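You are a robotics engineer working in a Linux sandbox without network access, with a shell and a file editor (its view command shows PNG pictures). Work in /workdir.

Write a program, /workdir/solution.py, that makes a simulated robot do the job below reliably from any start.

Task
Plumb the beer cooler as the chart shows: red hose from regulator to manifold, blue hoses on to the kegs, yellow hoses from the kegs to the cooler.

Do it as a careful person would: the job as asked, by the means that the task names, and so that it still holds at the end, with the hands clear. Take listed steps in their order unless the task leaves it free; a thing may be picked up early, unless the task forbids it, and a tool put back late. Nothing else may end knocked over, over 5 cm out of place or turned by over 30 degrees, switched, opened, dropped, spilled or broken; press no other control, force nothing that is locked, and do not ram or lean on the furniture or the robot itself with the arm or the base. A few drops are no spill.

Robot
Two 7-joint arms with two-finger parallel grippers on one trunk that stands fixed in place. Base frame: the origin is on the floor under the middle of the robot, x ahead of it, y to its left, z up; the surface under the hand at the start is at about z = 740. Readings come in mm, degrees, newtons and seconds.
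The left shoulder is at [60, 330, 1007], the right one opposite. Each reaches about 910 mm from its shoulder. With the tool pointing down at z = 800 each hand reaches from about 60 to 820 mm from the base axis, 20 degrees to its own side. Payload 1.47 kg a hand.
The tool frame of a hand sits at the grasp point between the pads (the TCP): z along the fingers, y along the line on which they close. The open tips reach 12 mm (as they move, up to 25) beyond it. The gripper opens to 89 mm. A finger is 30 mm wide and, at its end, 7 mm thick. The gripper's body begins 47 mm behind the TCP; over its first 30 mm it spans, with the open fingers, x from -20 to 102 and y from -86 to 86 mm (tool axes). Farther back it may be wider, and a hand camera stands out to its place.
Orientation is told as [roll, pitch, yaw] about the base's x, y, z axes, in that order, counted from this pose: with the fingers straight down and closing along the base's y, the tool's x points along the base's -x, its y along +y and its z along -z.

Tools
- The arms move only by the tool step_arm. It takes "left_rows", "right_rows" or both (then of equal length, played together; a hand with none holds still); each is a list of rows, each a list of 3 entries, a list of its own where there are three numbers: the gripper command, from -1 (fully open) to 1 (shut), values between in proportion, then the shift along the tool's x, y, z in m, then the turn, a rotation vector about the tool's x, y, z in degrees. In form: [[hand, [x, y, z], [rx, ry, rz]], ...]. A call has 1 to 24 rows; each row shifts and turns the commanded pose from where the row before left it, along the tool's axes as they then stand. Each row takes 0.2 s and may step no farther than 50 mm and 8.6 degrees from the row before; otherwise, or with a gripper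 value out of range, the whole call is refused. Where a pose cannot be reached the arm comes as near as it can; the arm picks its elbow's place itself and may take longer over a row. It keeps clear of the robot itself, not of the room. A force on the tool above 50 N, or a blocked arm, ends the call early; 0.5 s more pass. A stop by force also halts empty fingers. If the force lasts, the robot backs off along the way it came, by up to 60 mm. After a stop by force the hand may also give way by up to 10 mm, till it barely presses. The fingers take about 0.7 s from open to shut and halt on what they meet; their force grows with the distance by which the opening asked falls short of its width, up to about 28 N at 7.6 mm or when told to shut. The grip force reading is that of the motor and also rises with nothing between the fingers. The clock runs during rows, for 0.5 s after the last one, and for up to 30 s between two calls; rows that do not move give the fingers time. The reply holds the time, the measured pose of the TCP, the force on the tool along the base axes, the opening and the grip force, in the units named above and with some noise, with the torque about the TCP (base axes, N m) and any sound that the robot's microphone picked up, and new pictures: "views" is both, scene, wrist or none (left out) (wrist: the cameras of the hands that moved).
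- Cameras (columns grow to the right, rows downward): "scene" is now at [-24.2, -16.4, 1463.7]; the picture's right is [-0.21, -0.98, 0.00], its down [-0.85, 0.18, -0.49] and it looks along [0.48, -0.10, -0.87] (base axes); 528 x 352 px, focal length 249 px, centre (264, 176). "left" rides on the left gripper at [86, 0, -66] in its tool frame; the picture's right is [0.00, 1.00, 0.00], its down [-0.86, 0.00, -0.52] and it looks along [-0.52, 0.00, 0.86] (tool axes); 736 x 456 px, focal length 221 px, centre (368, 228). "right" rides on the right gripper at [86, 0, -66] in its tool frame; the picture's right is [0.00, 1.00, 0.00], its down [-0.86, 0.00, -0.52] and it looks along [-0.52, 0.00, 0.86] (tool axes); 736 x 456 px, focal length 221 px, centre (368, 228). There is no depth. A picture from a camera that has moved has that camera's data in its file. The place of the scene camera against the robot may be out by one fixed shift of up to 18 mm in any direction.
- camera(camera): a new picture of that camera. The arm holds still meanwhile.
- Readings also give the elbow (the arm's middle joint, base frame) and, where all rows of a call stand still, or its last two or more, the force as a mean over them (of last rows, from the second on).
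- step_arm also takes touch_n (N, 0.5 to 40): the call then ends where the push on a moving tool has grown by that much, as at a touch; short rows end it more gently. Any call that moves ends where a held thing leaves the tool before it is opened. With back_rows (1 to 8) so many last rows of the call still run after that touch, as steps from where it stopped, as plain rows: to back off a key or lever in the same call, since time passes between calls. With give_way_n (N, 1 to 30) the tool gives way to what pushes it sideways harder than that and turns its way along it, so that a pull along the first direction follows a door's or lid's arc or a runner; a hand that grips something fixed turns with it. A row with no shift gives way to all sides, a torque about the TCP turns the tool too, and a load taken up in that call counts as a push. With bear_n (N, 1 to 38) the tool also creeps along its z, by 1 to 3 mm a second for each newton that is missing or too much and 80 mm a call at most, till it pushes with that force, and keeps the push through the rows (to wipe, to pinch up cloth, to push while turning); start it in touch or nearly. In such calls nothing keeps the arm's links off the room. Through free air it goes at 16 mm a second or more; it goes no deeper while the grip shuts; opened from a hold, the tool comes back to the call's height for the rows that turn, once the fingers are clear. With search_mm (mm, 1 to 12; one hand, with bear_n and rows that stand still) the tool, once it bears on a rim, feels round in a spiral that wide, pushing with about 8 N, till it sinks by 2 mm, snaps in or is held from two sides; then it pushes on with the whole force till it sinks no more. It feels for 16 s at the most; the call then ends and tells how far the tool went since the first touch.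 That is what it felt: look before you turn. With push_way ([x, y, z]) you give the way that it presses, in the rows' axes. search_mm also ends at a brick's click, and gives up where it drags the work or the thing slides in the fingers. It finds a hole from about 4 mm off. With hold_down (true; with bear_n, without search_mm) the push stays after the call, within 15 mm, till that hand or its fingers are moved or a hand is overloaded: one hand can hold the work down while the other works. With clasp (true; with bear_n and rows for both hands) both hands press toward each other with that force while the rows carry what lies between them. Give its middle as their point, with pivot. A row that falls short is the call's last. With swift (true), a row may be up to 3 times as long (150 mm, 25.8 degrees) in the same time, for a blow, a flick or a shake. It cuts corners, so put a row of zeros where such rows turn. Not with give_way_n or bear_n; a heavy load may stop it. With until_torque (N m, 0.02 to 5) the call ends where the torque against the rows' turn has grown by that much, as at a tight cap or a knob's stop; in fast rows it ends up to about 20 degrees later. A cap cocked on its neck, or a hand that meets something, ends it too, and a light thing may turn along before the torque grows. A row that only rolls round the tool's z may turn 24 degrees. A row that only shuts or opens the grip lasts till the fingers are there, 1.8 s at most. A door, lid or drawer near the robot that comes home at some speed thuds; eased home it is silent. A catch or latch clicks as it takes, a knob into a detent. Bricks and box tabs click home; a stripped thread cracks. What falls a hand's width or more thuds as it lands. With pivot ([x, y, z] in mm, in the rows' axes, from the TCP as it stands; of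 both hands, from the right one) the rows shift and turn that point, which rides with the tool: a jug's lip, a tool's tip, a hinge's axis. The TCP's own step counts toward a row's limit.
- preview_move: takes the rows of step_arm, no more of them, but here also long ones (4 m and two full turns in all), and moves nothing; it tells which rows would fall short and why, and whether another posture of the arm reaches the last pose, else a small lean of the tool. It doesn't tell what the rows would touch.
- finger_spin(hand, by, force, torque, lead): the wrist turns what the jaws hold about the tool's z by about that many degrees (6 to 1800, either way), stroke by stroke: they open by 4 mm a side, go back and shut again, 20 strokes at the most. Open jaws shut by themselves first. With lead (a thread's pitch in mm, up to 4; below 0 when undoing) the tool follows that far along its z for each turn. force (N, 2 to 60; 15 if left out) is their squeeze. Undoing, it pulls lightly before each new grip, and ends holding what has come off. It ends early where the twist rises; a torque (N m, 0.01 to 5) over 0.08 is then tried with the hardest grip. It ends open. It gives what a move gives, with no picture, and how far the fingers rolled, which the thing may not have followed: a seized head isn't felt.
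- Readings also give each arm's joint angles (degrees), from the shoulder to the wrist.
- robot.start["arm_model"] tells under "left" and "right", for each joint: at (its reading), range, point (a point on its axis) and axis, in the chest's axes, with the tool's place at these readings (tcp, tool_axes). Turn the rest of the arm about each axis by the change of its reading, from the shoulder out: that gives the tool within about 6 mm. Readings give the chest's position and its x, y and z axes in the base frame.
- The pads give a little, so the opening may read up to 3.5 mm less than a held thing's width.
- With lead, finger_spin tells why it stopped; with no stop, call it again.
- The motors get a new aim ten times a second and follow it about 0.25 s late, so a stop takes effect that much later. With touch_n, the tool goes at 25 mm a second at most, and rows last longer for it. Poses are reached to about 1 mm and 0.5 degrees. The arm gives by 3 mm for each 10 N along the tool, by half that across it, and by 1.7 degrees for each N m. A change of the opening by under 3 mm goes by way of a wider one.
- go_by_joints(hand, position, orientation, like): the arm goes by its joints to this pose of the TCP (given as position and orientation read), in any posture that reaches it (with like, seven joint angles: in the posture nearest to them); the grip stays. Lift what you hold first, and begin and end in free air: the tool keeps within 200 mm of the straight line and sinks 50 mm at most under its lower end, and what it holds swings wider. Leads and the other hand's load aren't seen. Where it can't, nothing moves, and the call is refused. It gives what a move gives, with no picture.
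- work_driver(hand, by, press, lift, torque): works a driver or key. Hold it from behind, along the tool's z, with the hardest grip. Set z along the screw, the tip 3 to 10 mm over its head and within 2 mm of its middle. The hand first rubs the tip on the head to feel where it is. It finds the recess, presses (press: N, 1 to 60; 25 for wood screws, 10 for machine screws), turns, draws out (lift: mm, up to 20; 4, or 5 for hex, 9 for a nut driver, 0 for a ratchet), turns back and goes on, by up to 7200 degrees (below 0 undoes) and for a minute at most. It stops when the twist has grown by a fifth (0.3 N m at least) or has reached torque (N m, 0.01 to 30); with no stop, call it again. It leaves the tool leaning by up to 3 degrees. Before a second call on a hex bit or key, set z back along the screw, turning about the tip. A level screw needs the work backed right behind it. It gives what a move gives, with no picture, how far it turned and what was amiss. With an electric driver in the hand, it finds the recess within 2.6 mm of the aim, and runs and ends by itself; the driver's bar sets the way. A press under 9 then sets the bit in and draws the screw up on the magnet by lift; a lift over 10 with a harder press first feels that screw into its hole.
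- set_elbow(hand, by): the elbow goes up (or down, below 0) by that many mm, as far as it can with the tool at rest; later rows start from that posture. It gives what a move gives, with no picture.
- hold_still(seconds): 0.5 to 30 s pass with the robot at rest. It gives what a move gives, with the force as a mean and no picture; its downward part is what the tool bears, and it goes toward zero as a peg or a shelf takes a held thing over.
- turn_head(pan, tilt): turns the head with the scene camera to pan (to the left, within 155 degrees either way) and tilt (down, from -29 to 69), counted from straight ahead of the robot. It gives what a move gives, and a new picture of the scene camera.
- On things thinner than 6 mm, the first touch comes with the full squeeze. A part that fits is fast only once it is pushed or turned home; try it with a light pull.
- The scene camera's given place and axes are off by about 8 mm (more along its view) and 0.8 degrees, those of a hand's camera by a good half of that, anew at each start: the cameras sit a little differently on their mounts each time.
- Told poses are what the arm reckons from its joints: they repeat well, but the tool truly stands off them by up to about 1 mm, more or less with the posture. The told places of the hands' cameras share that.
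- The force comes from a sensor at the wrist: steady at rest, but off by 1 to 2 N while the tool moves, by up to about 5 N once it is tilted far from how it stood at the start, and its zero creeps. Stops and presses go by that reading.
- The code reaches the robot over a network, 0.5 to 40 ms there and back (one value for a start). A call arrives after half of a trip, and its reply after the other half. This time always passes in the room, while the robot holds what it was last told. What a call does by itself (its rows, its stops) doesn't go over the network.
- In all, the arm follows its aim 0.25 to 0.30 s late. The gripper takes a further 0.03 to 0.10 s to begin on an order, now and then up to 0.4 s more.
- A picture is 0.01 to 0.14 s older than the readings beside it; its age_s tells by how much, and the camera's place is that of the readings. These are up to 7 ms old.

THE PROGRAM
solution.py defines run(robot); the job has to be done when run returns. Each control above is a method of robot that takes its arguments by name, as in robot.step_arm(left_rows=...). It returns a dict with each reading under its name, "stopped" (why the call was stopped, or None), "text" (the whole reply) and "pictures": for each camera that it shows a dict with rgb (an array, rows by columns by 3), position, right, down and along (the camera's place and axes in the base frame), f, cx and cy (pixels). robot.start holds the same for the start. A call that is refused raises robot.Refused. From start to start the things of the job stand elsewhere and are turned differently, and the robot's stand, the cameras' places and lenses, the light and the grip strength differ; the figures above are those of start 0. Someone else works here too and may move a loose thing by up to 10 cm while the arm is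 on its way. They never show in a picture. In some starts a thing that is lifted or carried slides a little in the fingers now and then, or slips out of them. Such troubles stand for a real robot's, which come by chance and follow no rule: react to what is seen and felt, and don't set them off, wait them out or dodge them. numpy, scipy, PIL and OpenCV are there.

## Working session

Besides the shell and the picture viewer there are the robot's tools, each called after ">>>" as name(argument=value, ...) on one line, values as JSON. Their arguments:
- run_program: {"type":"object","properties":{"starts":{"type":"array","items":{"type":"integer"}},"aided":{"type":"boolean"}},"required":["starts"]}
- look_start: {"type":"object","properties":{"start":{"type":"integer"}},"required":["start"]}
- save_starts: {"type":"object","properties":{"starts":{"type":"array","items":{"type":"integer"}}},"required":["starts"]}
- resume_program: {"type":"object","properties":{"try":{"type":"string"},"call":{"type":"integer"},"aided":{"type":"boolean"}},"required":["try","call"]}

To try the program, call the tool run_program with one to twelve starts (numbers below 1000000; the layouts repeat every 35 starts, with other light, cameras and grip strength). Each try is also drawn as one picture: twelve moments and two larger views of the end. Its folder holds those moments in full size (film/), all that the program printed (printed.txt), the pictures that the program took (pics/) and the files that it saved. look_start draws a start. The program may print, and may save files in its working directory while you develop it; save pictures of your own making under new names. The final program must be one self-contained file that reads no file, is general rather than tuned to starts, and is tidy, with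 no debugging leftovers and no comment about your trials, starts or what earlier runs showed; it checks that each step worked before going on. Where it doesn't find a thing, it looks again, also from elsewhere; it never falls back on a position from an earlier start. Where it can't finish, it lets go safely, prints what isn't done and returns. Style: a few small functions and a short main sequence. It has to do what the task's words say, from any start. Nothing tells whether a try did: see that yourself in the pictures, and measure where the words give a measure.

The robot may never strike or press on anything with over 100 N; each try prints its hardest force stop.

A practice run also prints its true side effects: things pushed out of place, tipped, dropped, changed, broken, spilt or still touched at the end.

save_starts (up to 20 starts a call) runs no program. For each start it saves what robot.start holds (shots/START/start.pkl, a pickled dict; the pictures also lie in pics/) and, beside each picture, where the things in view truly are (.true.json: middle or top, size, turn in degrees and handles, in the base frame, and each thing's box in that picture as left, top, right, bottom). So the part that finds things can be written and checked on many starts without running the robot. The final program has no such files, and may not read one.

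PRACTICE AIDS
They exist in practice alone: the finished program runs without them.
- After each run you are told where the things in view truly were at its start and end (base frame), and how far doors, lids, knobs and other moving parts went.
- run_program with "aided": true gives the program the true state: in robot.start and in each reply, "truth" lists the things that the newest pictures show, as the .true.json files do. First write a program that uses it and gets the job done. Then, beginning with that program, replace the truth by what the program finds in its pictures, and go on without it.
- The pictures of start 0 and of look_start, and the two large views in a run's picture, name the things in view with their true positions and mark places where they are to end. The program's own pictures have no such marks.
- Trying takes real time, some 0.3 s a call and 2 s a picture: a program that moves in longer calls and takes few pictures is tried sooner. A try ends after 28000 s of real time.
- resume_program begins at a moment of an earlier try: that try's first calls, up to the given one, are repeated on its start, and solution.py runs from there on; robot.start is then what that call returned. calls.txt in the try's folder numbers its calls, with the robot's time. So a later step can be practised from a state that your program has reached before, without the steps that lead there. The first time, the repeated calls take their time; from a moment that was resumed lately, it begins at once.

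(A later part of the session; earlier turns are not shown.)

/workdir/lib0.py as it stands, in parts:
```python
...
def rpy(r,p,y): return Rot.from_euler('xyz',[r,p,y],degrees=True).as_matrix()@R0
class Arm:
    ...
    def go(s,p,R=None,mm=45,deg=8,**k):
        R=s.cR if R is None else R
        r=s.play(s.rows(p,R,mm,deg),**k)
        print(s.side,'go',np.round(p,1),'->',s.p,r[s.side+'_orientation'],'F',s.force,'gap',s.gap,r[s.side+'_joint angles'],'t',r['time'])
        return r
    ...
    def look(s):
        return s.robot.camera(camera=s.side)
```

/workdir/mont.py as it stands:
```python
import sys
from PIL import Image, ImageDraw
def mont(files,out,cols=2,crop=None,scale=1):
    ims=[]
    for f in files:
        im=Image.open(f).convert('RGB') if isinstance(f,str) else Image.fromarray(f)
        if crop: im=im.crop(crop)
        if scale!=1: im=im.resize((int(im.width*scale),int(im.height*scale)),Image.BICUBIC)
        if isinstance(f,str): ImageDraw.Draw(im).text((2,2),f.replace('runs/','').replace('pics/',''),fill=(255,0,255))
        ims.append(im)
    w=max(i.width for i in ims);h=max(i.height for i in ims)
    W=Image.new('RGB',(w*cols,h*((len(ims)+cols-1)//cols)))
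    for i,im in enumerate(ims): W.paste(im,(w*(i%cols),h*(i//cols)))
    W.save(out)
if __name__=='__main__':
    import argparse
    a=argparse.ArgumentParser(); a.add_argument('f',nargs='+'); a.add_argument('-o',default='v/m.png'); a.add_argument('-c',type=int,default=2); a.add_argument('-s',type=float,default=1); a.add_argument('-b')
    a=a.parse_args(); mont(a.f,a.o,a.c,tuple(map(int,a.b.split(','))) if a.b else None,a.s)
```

View /workdir/v/m.png

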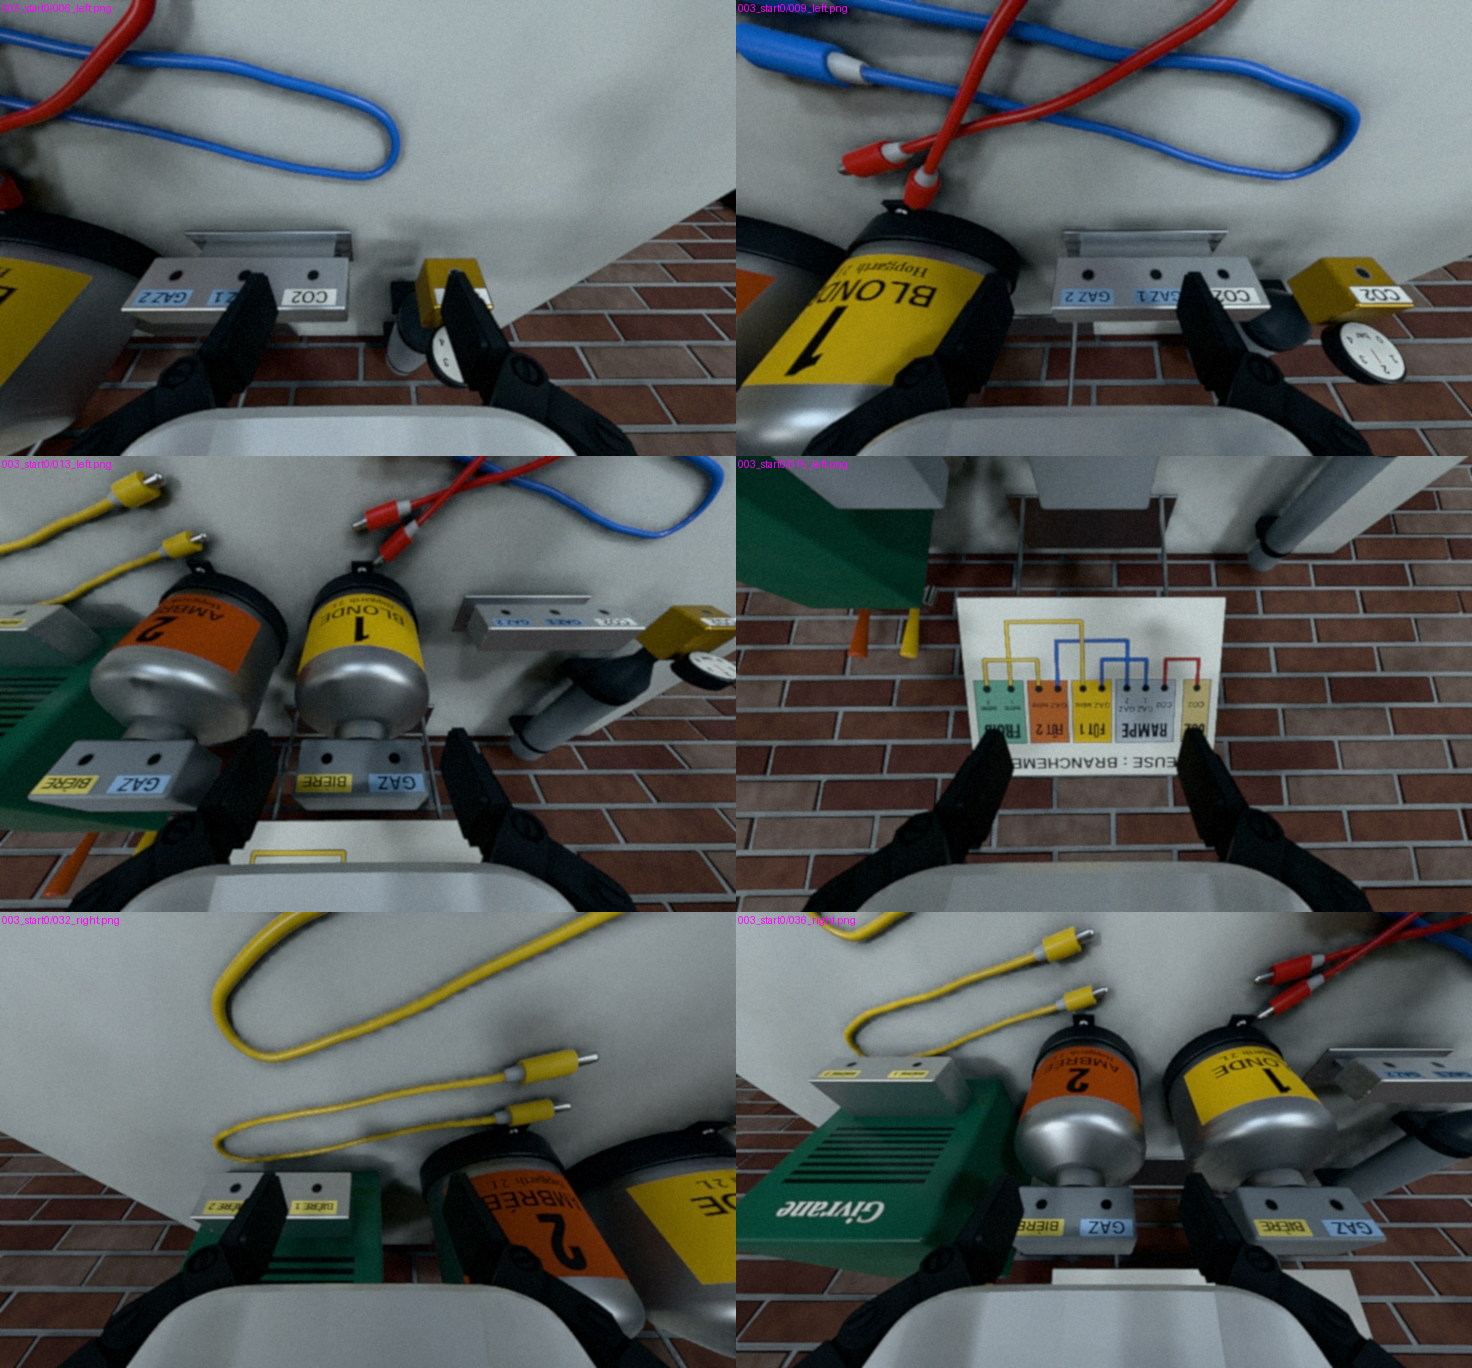

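View /workdir/v/m2.png

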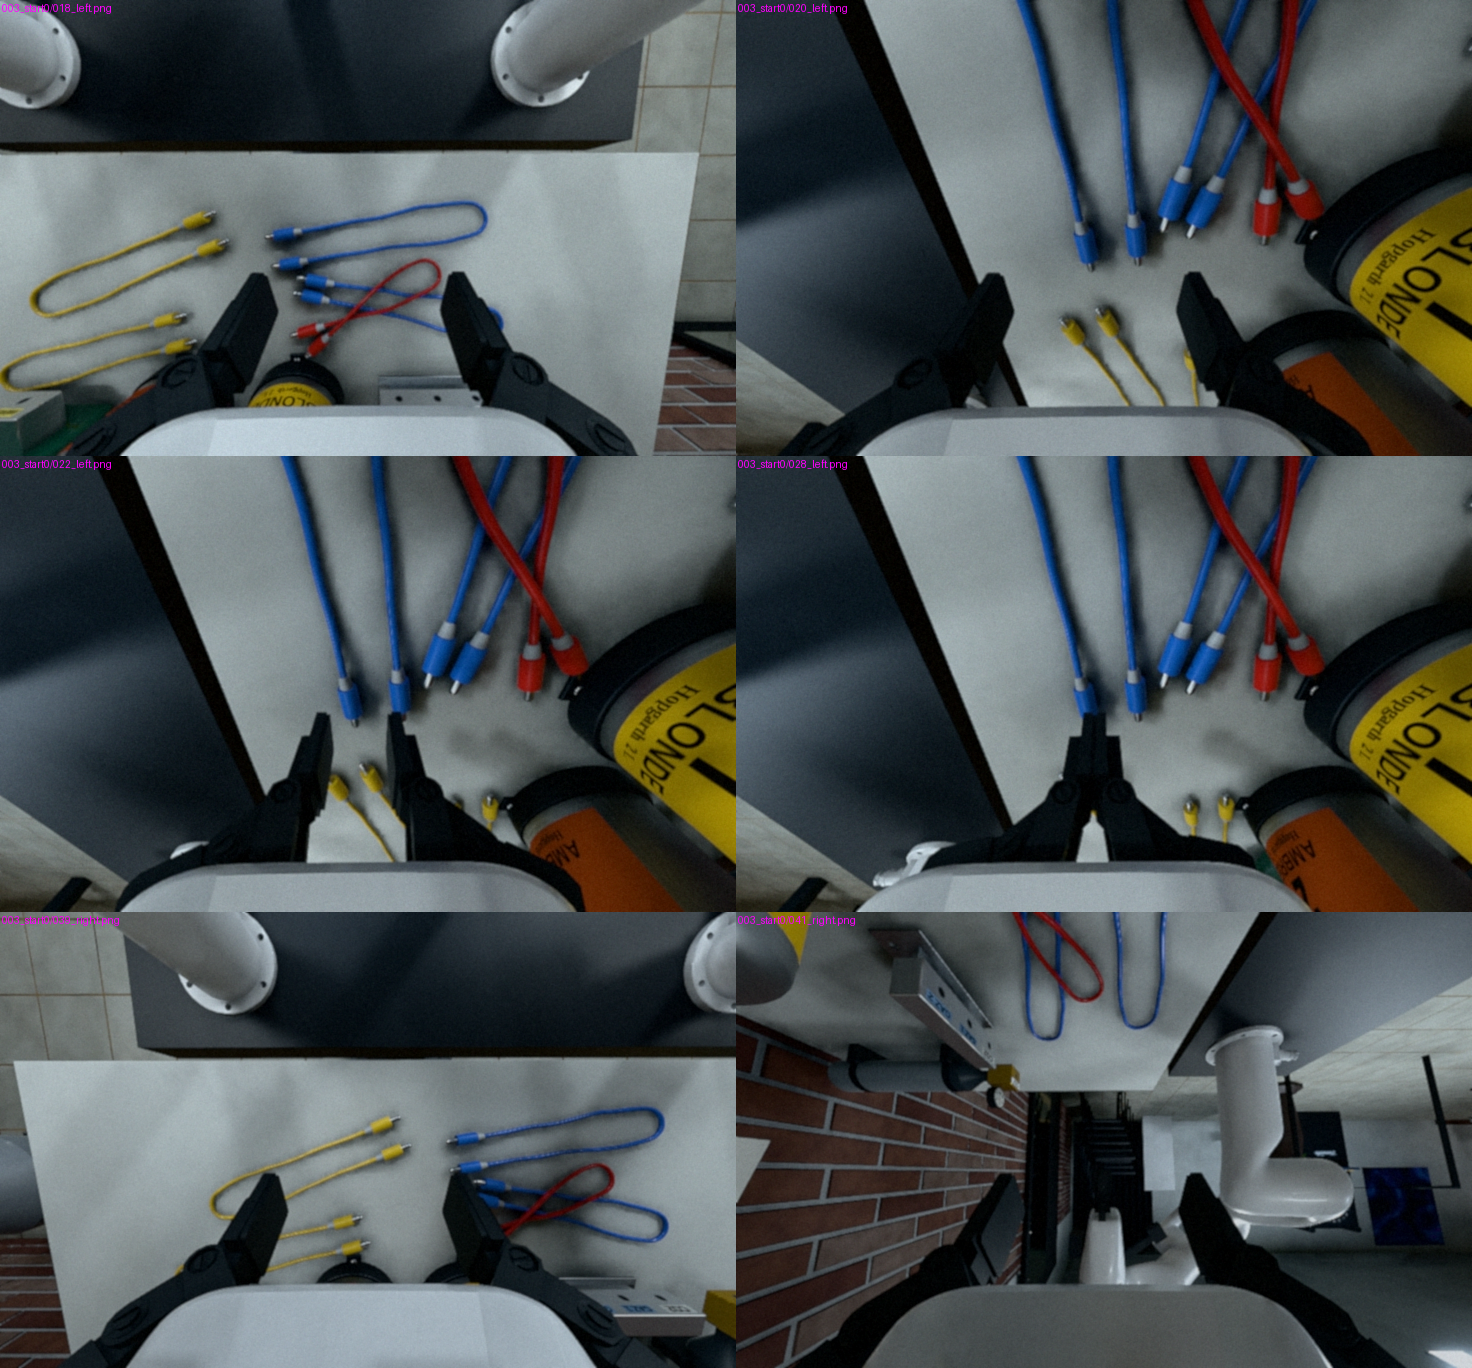

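```bash
cd /workdir; cat > dv.py <<'EOF'
import json, numpy as np, cv2, glob, pickle
from PIL import Image
np.set_printoptions(precision=2,suppress=True,linewidth=160)
def load(f):
    f=f.replace('.png','').replace('.json','')
    d=json.load(open(f+'.json'))
    for k in ['position','right','down','along']: d[k]=np.array(d[k])
    d['rgb']=np.array(Image.open(f+'.png').convert('RGB')); return d
def ray(c,u,v):
    d=c['along']+c['right']*(u-c['cx'])/c['f']+c['down']*(v-c['cy'])/c['f']; return d/np.linalg.norm(d)
def proj(c,P):
    d=np.asarray(P,float)-c['position']; z=d@c['along']
    return np.stack([c['cx']+c['f']*(d@c['right'])/z,c['cy']+c['f']*(d@c['down'])/z],-1)
def tri(obs):
    A=np.zeros((3,3));b=np.zeros(3)
    for c,u,v in obs:
        d=ray(c,u,v);M=np.eye(3)-np.outer(d,d);A+=M;b+=M@c['position']
    P=np.linalg.solve(A,b); return P,[np.round(proj(c,P)-[u,v],1).tolist() for c,u,v in obs]
def rect(c,o,ex,ey,w,h,s=1.):
    g=np.mgrid[0:int(h*s),0:int(w*s)]/s
    P=np.array(o)+g[1][...,None]*np.array(ex)+g[0][...,None]*np.array(ey)
    uv=proj(c,P).astype(np.float32)-0.5
    return cv2.remap(c['rgb'],uv[...,0],uv[...,1],cv2.INTER_CUBIC)
EOF
python3 -c "
from dv import *
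P='runs/003_start0/pics/'
a,b,c,d,e=[load(P+n) for n in ['006_left','009_left','013_left','032_right','036_right']]
print('reg',tri([(b,1363-736,273),(c,709,612-456)]))
print('mCO2',tri([(a,313,274),(b,1223-736,273),(c,603,612-456)]))
print('m1',tri([(b,1155-736,274),(c,554,612-456)]))
print('m2',tri([(a,176,275),(b,1088-736,274),(c,505,612-456)]))
print('k1g',tri([(c,394,758-456),(e,1335-736,1204-912)]))
print('k1b',tri([(c,327,758-456),(e,1271-736,1204-912)]))
print('k2g',tri([(c,155,758-456),(e,1106-736,1204-912)]))
print('k2b',tri([(c,87,758-456),(e,1042-736,1204-912)]))
print('c1',tri([(d,317,1188-912),(e,917-736,1065-912)]))
print('c2',tri([(d,235,1188-912),(e,857-736,1065-912)]))
im=rect(d,[380,-130,748],[0,-1,0],[1,0,0],110,110,8); Image.fromarray(im).save('v/a.png')
"
python3 mont.py runs/003_start0/pics/009_left.png -b 300,200,736,400 -s 3.5 -c 1 -o v/m.png
```

```text
reg (array([502.5 , 339.53, 787.54]), [[1.2, 0.5], [-1.0, -0.1]])
mCO2 (array([504.78, 238.12, 785.61]), [[-0.5, -0.7], [0.1, -0.3], [0.3, 0.8]])
m1 (array([503.27, 186.78, 787.07]), [[-0.4, -0.4], [0.4, 0.2]])
m2 (array([503.96, 137.91, 786.87]), [[-0.4, -0.8], [-0.1, -0.2], [0.3, 0.7]])
k1g (array([531.93,  18.23, 920.84]), [[-0.4, -5.3], [1.9, 5.3]])
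k1b (array([530.19, -29.58, 921.64]), [[0.1, -5.2], [1.4, 5.2]])
k2g (array([ 526.49, -148.22,  923.37]), [[1.1, -5.0], [0.2, 5.0]])
k2b (array([ 524.29, -192.55,  924.34]), [[1.4, -5.0], [-0.2, 4.9]])
c1 (array([ 504.24, -342.89,  779.49]), [[-0.7, 0.8], [0.7, -0.5]])
c2 (array([ 507.35, -412.32,  776.44]), [[1.3, -1.0], [-1.4, 0.5]])
```

View /workdir/v/a.png

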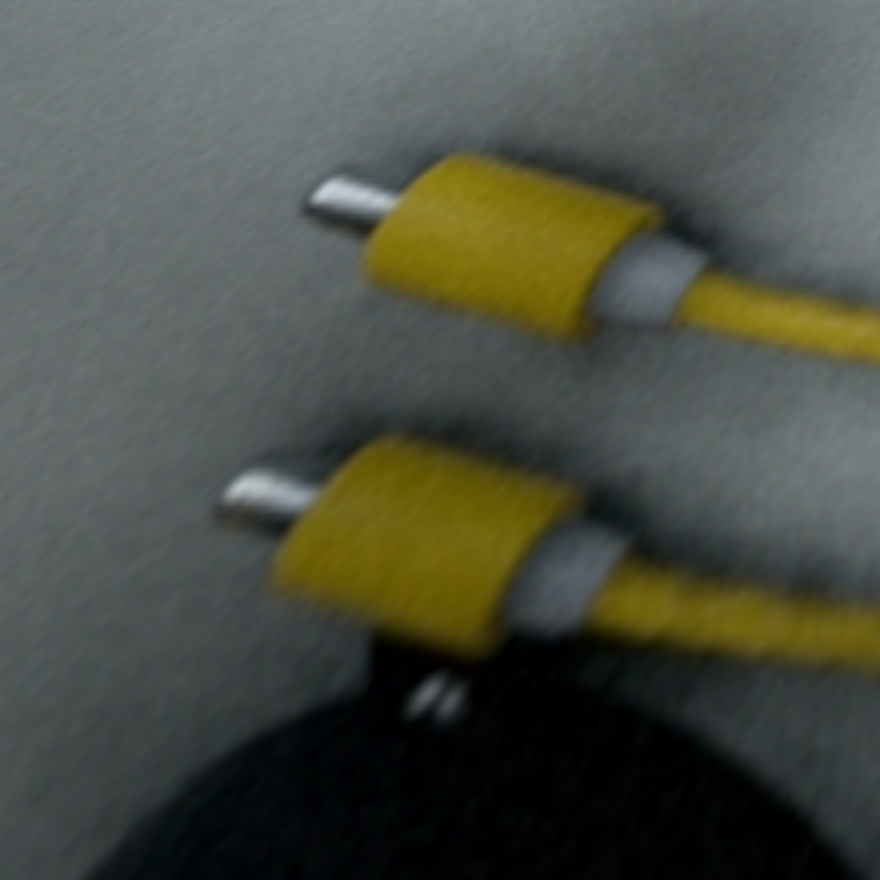

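View /workdir/v/m.png

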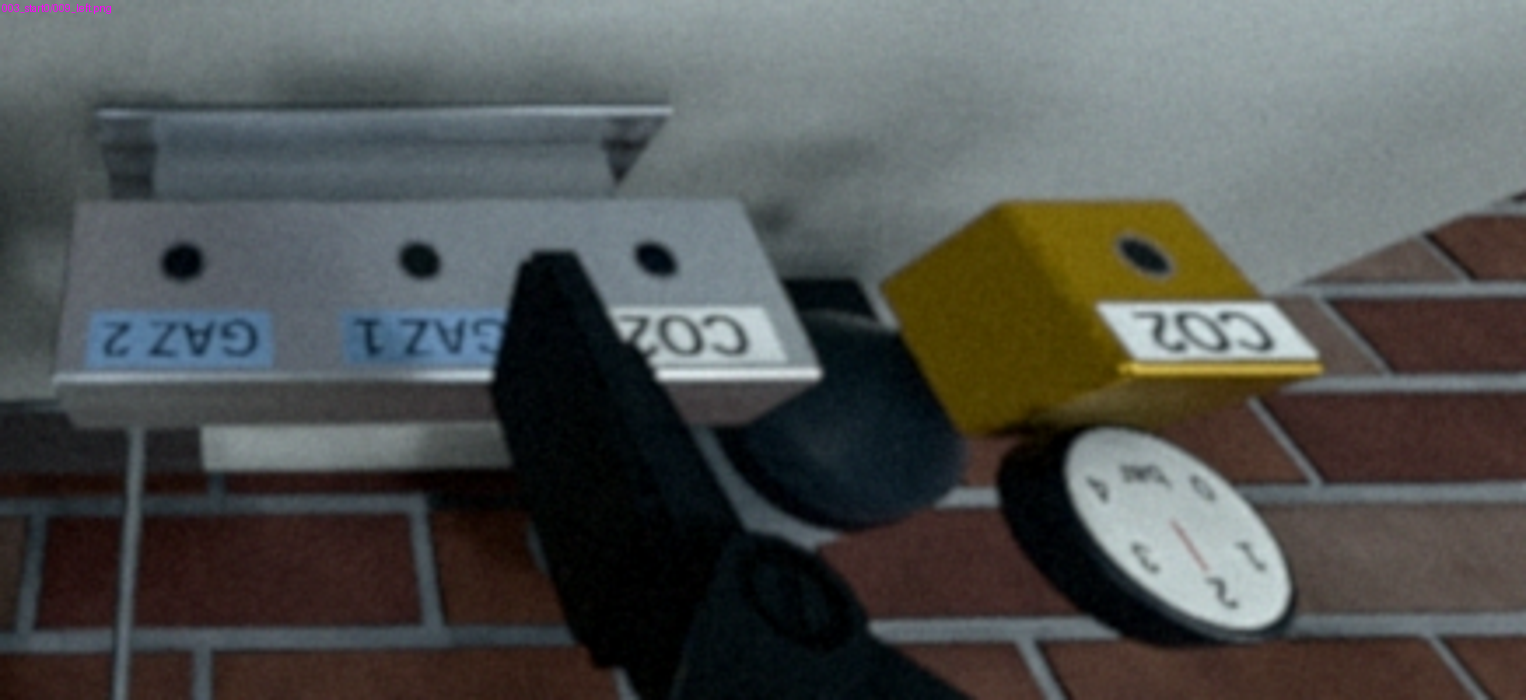

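View /workdir/runs/003_start0/film.png

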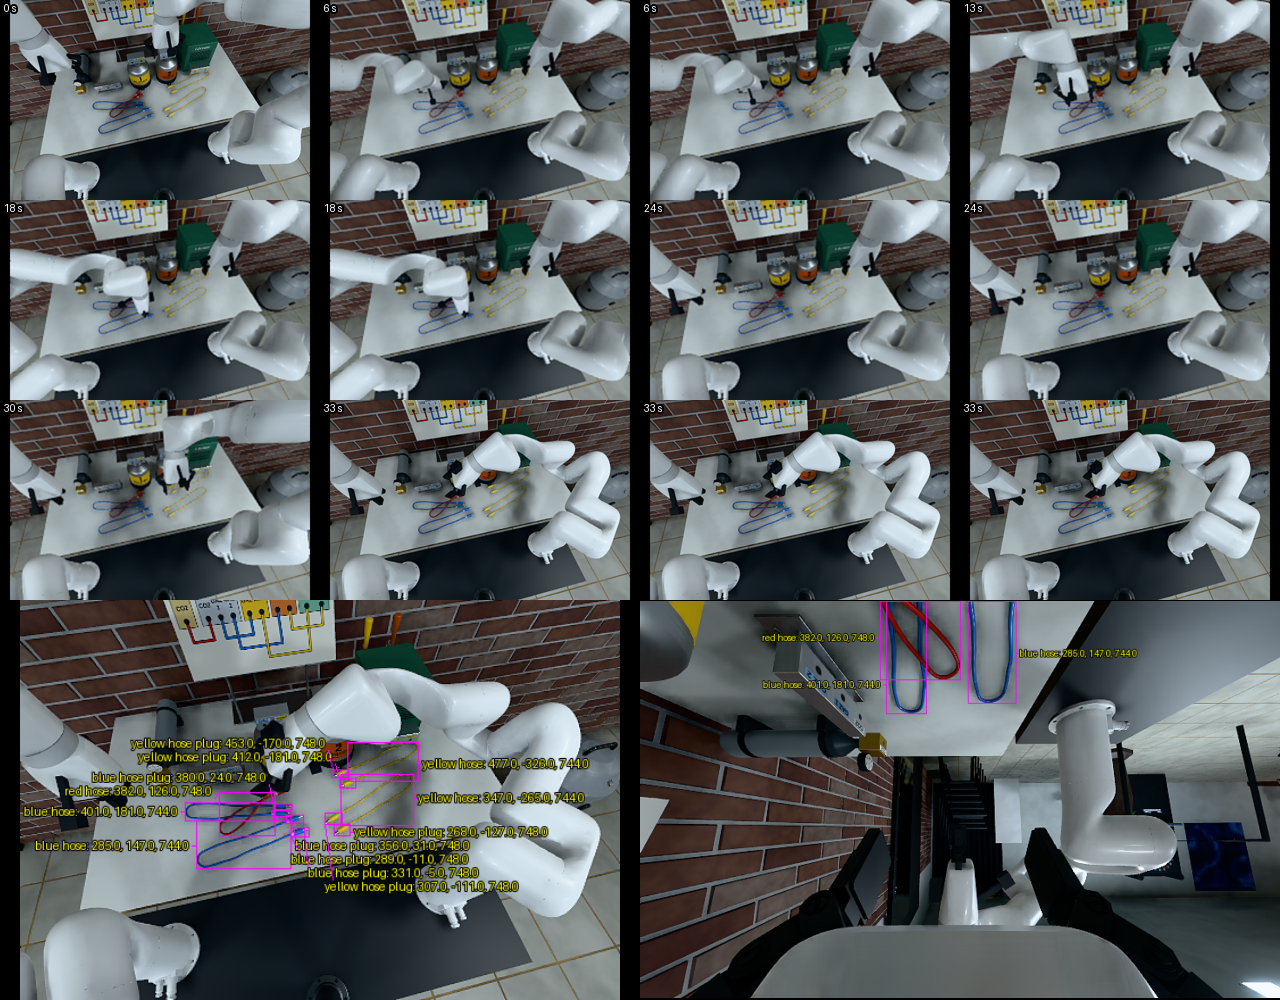

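```bash
cd /workdir; cat lib0.py > solution.py; cat >> solution.py <<'EOF'
def run(robot):
    L=Arm(robot,'left'); R=Arm(robot,'right')
    log=[]
    R.go([300,-400,1020],rpy(0,0,0))
    for A,s in ((L,1),(R,-1)):
        A.grip=1.
        for p,o in [([330,100,1020],(0,0,0)),([380,260,900],(0,-15,0)),([390,80,930],(0,-25,0)),([380,200,900],(0,-15,40)),([380,200,900],(0,-15,-40)),([380,60,980],(0,-20,-35)),([380,160,900],(25,-25,0)),([380,160,900],(-25,-40,0)),([400,160,980],(0,10,0))]:
            A.go([p[0],s*p[1],p[2]],rpy(s*o[0],o[1],s*o[2])); r=A.look()
            log.append({k:v for k,v in r.items()}|{'side':A.side})
        if s==1:
            r=robot.preview_move(left_rows=[[1,[0,0,0.2],[0,0,0]],[1,[0,0,0],[0,0,90]],[1,[0,0,0],[0,0,30]],[1,[0,0,0],[0,0,30]],[1,[0,0,0],[0,0,30]]]); print(r)
        A.go([300,s*400,1020],rpy(0,0,0))
    pickle.dump(log,open('log.pkl','wb'))
EOF
```

```text
(no output)
```

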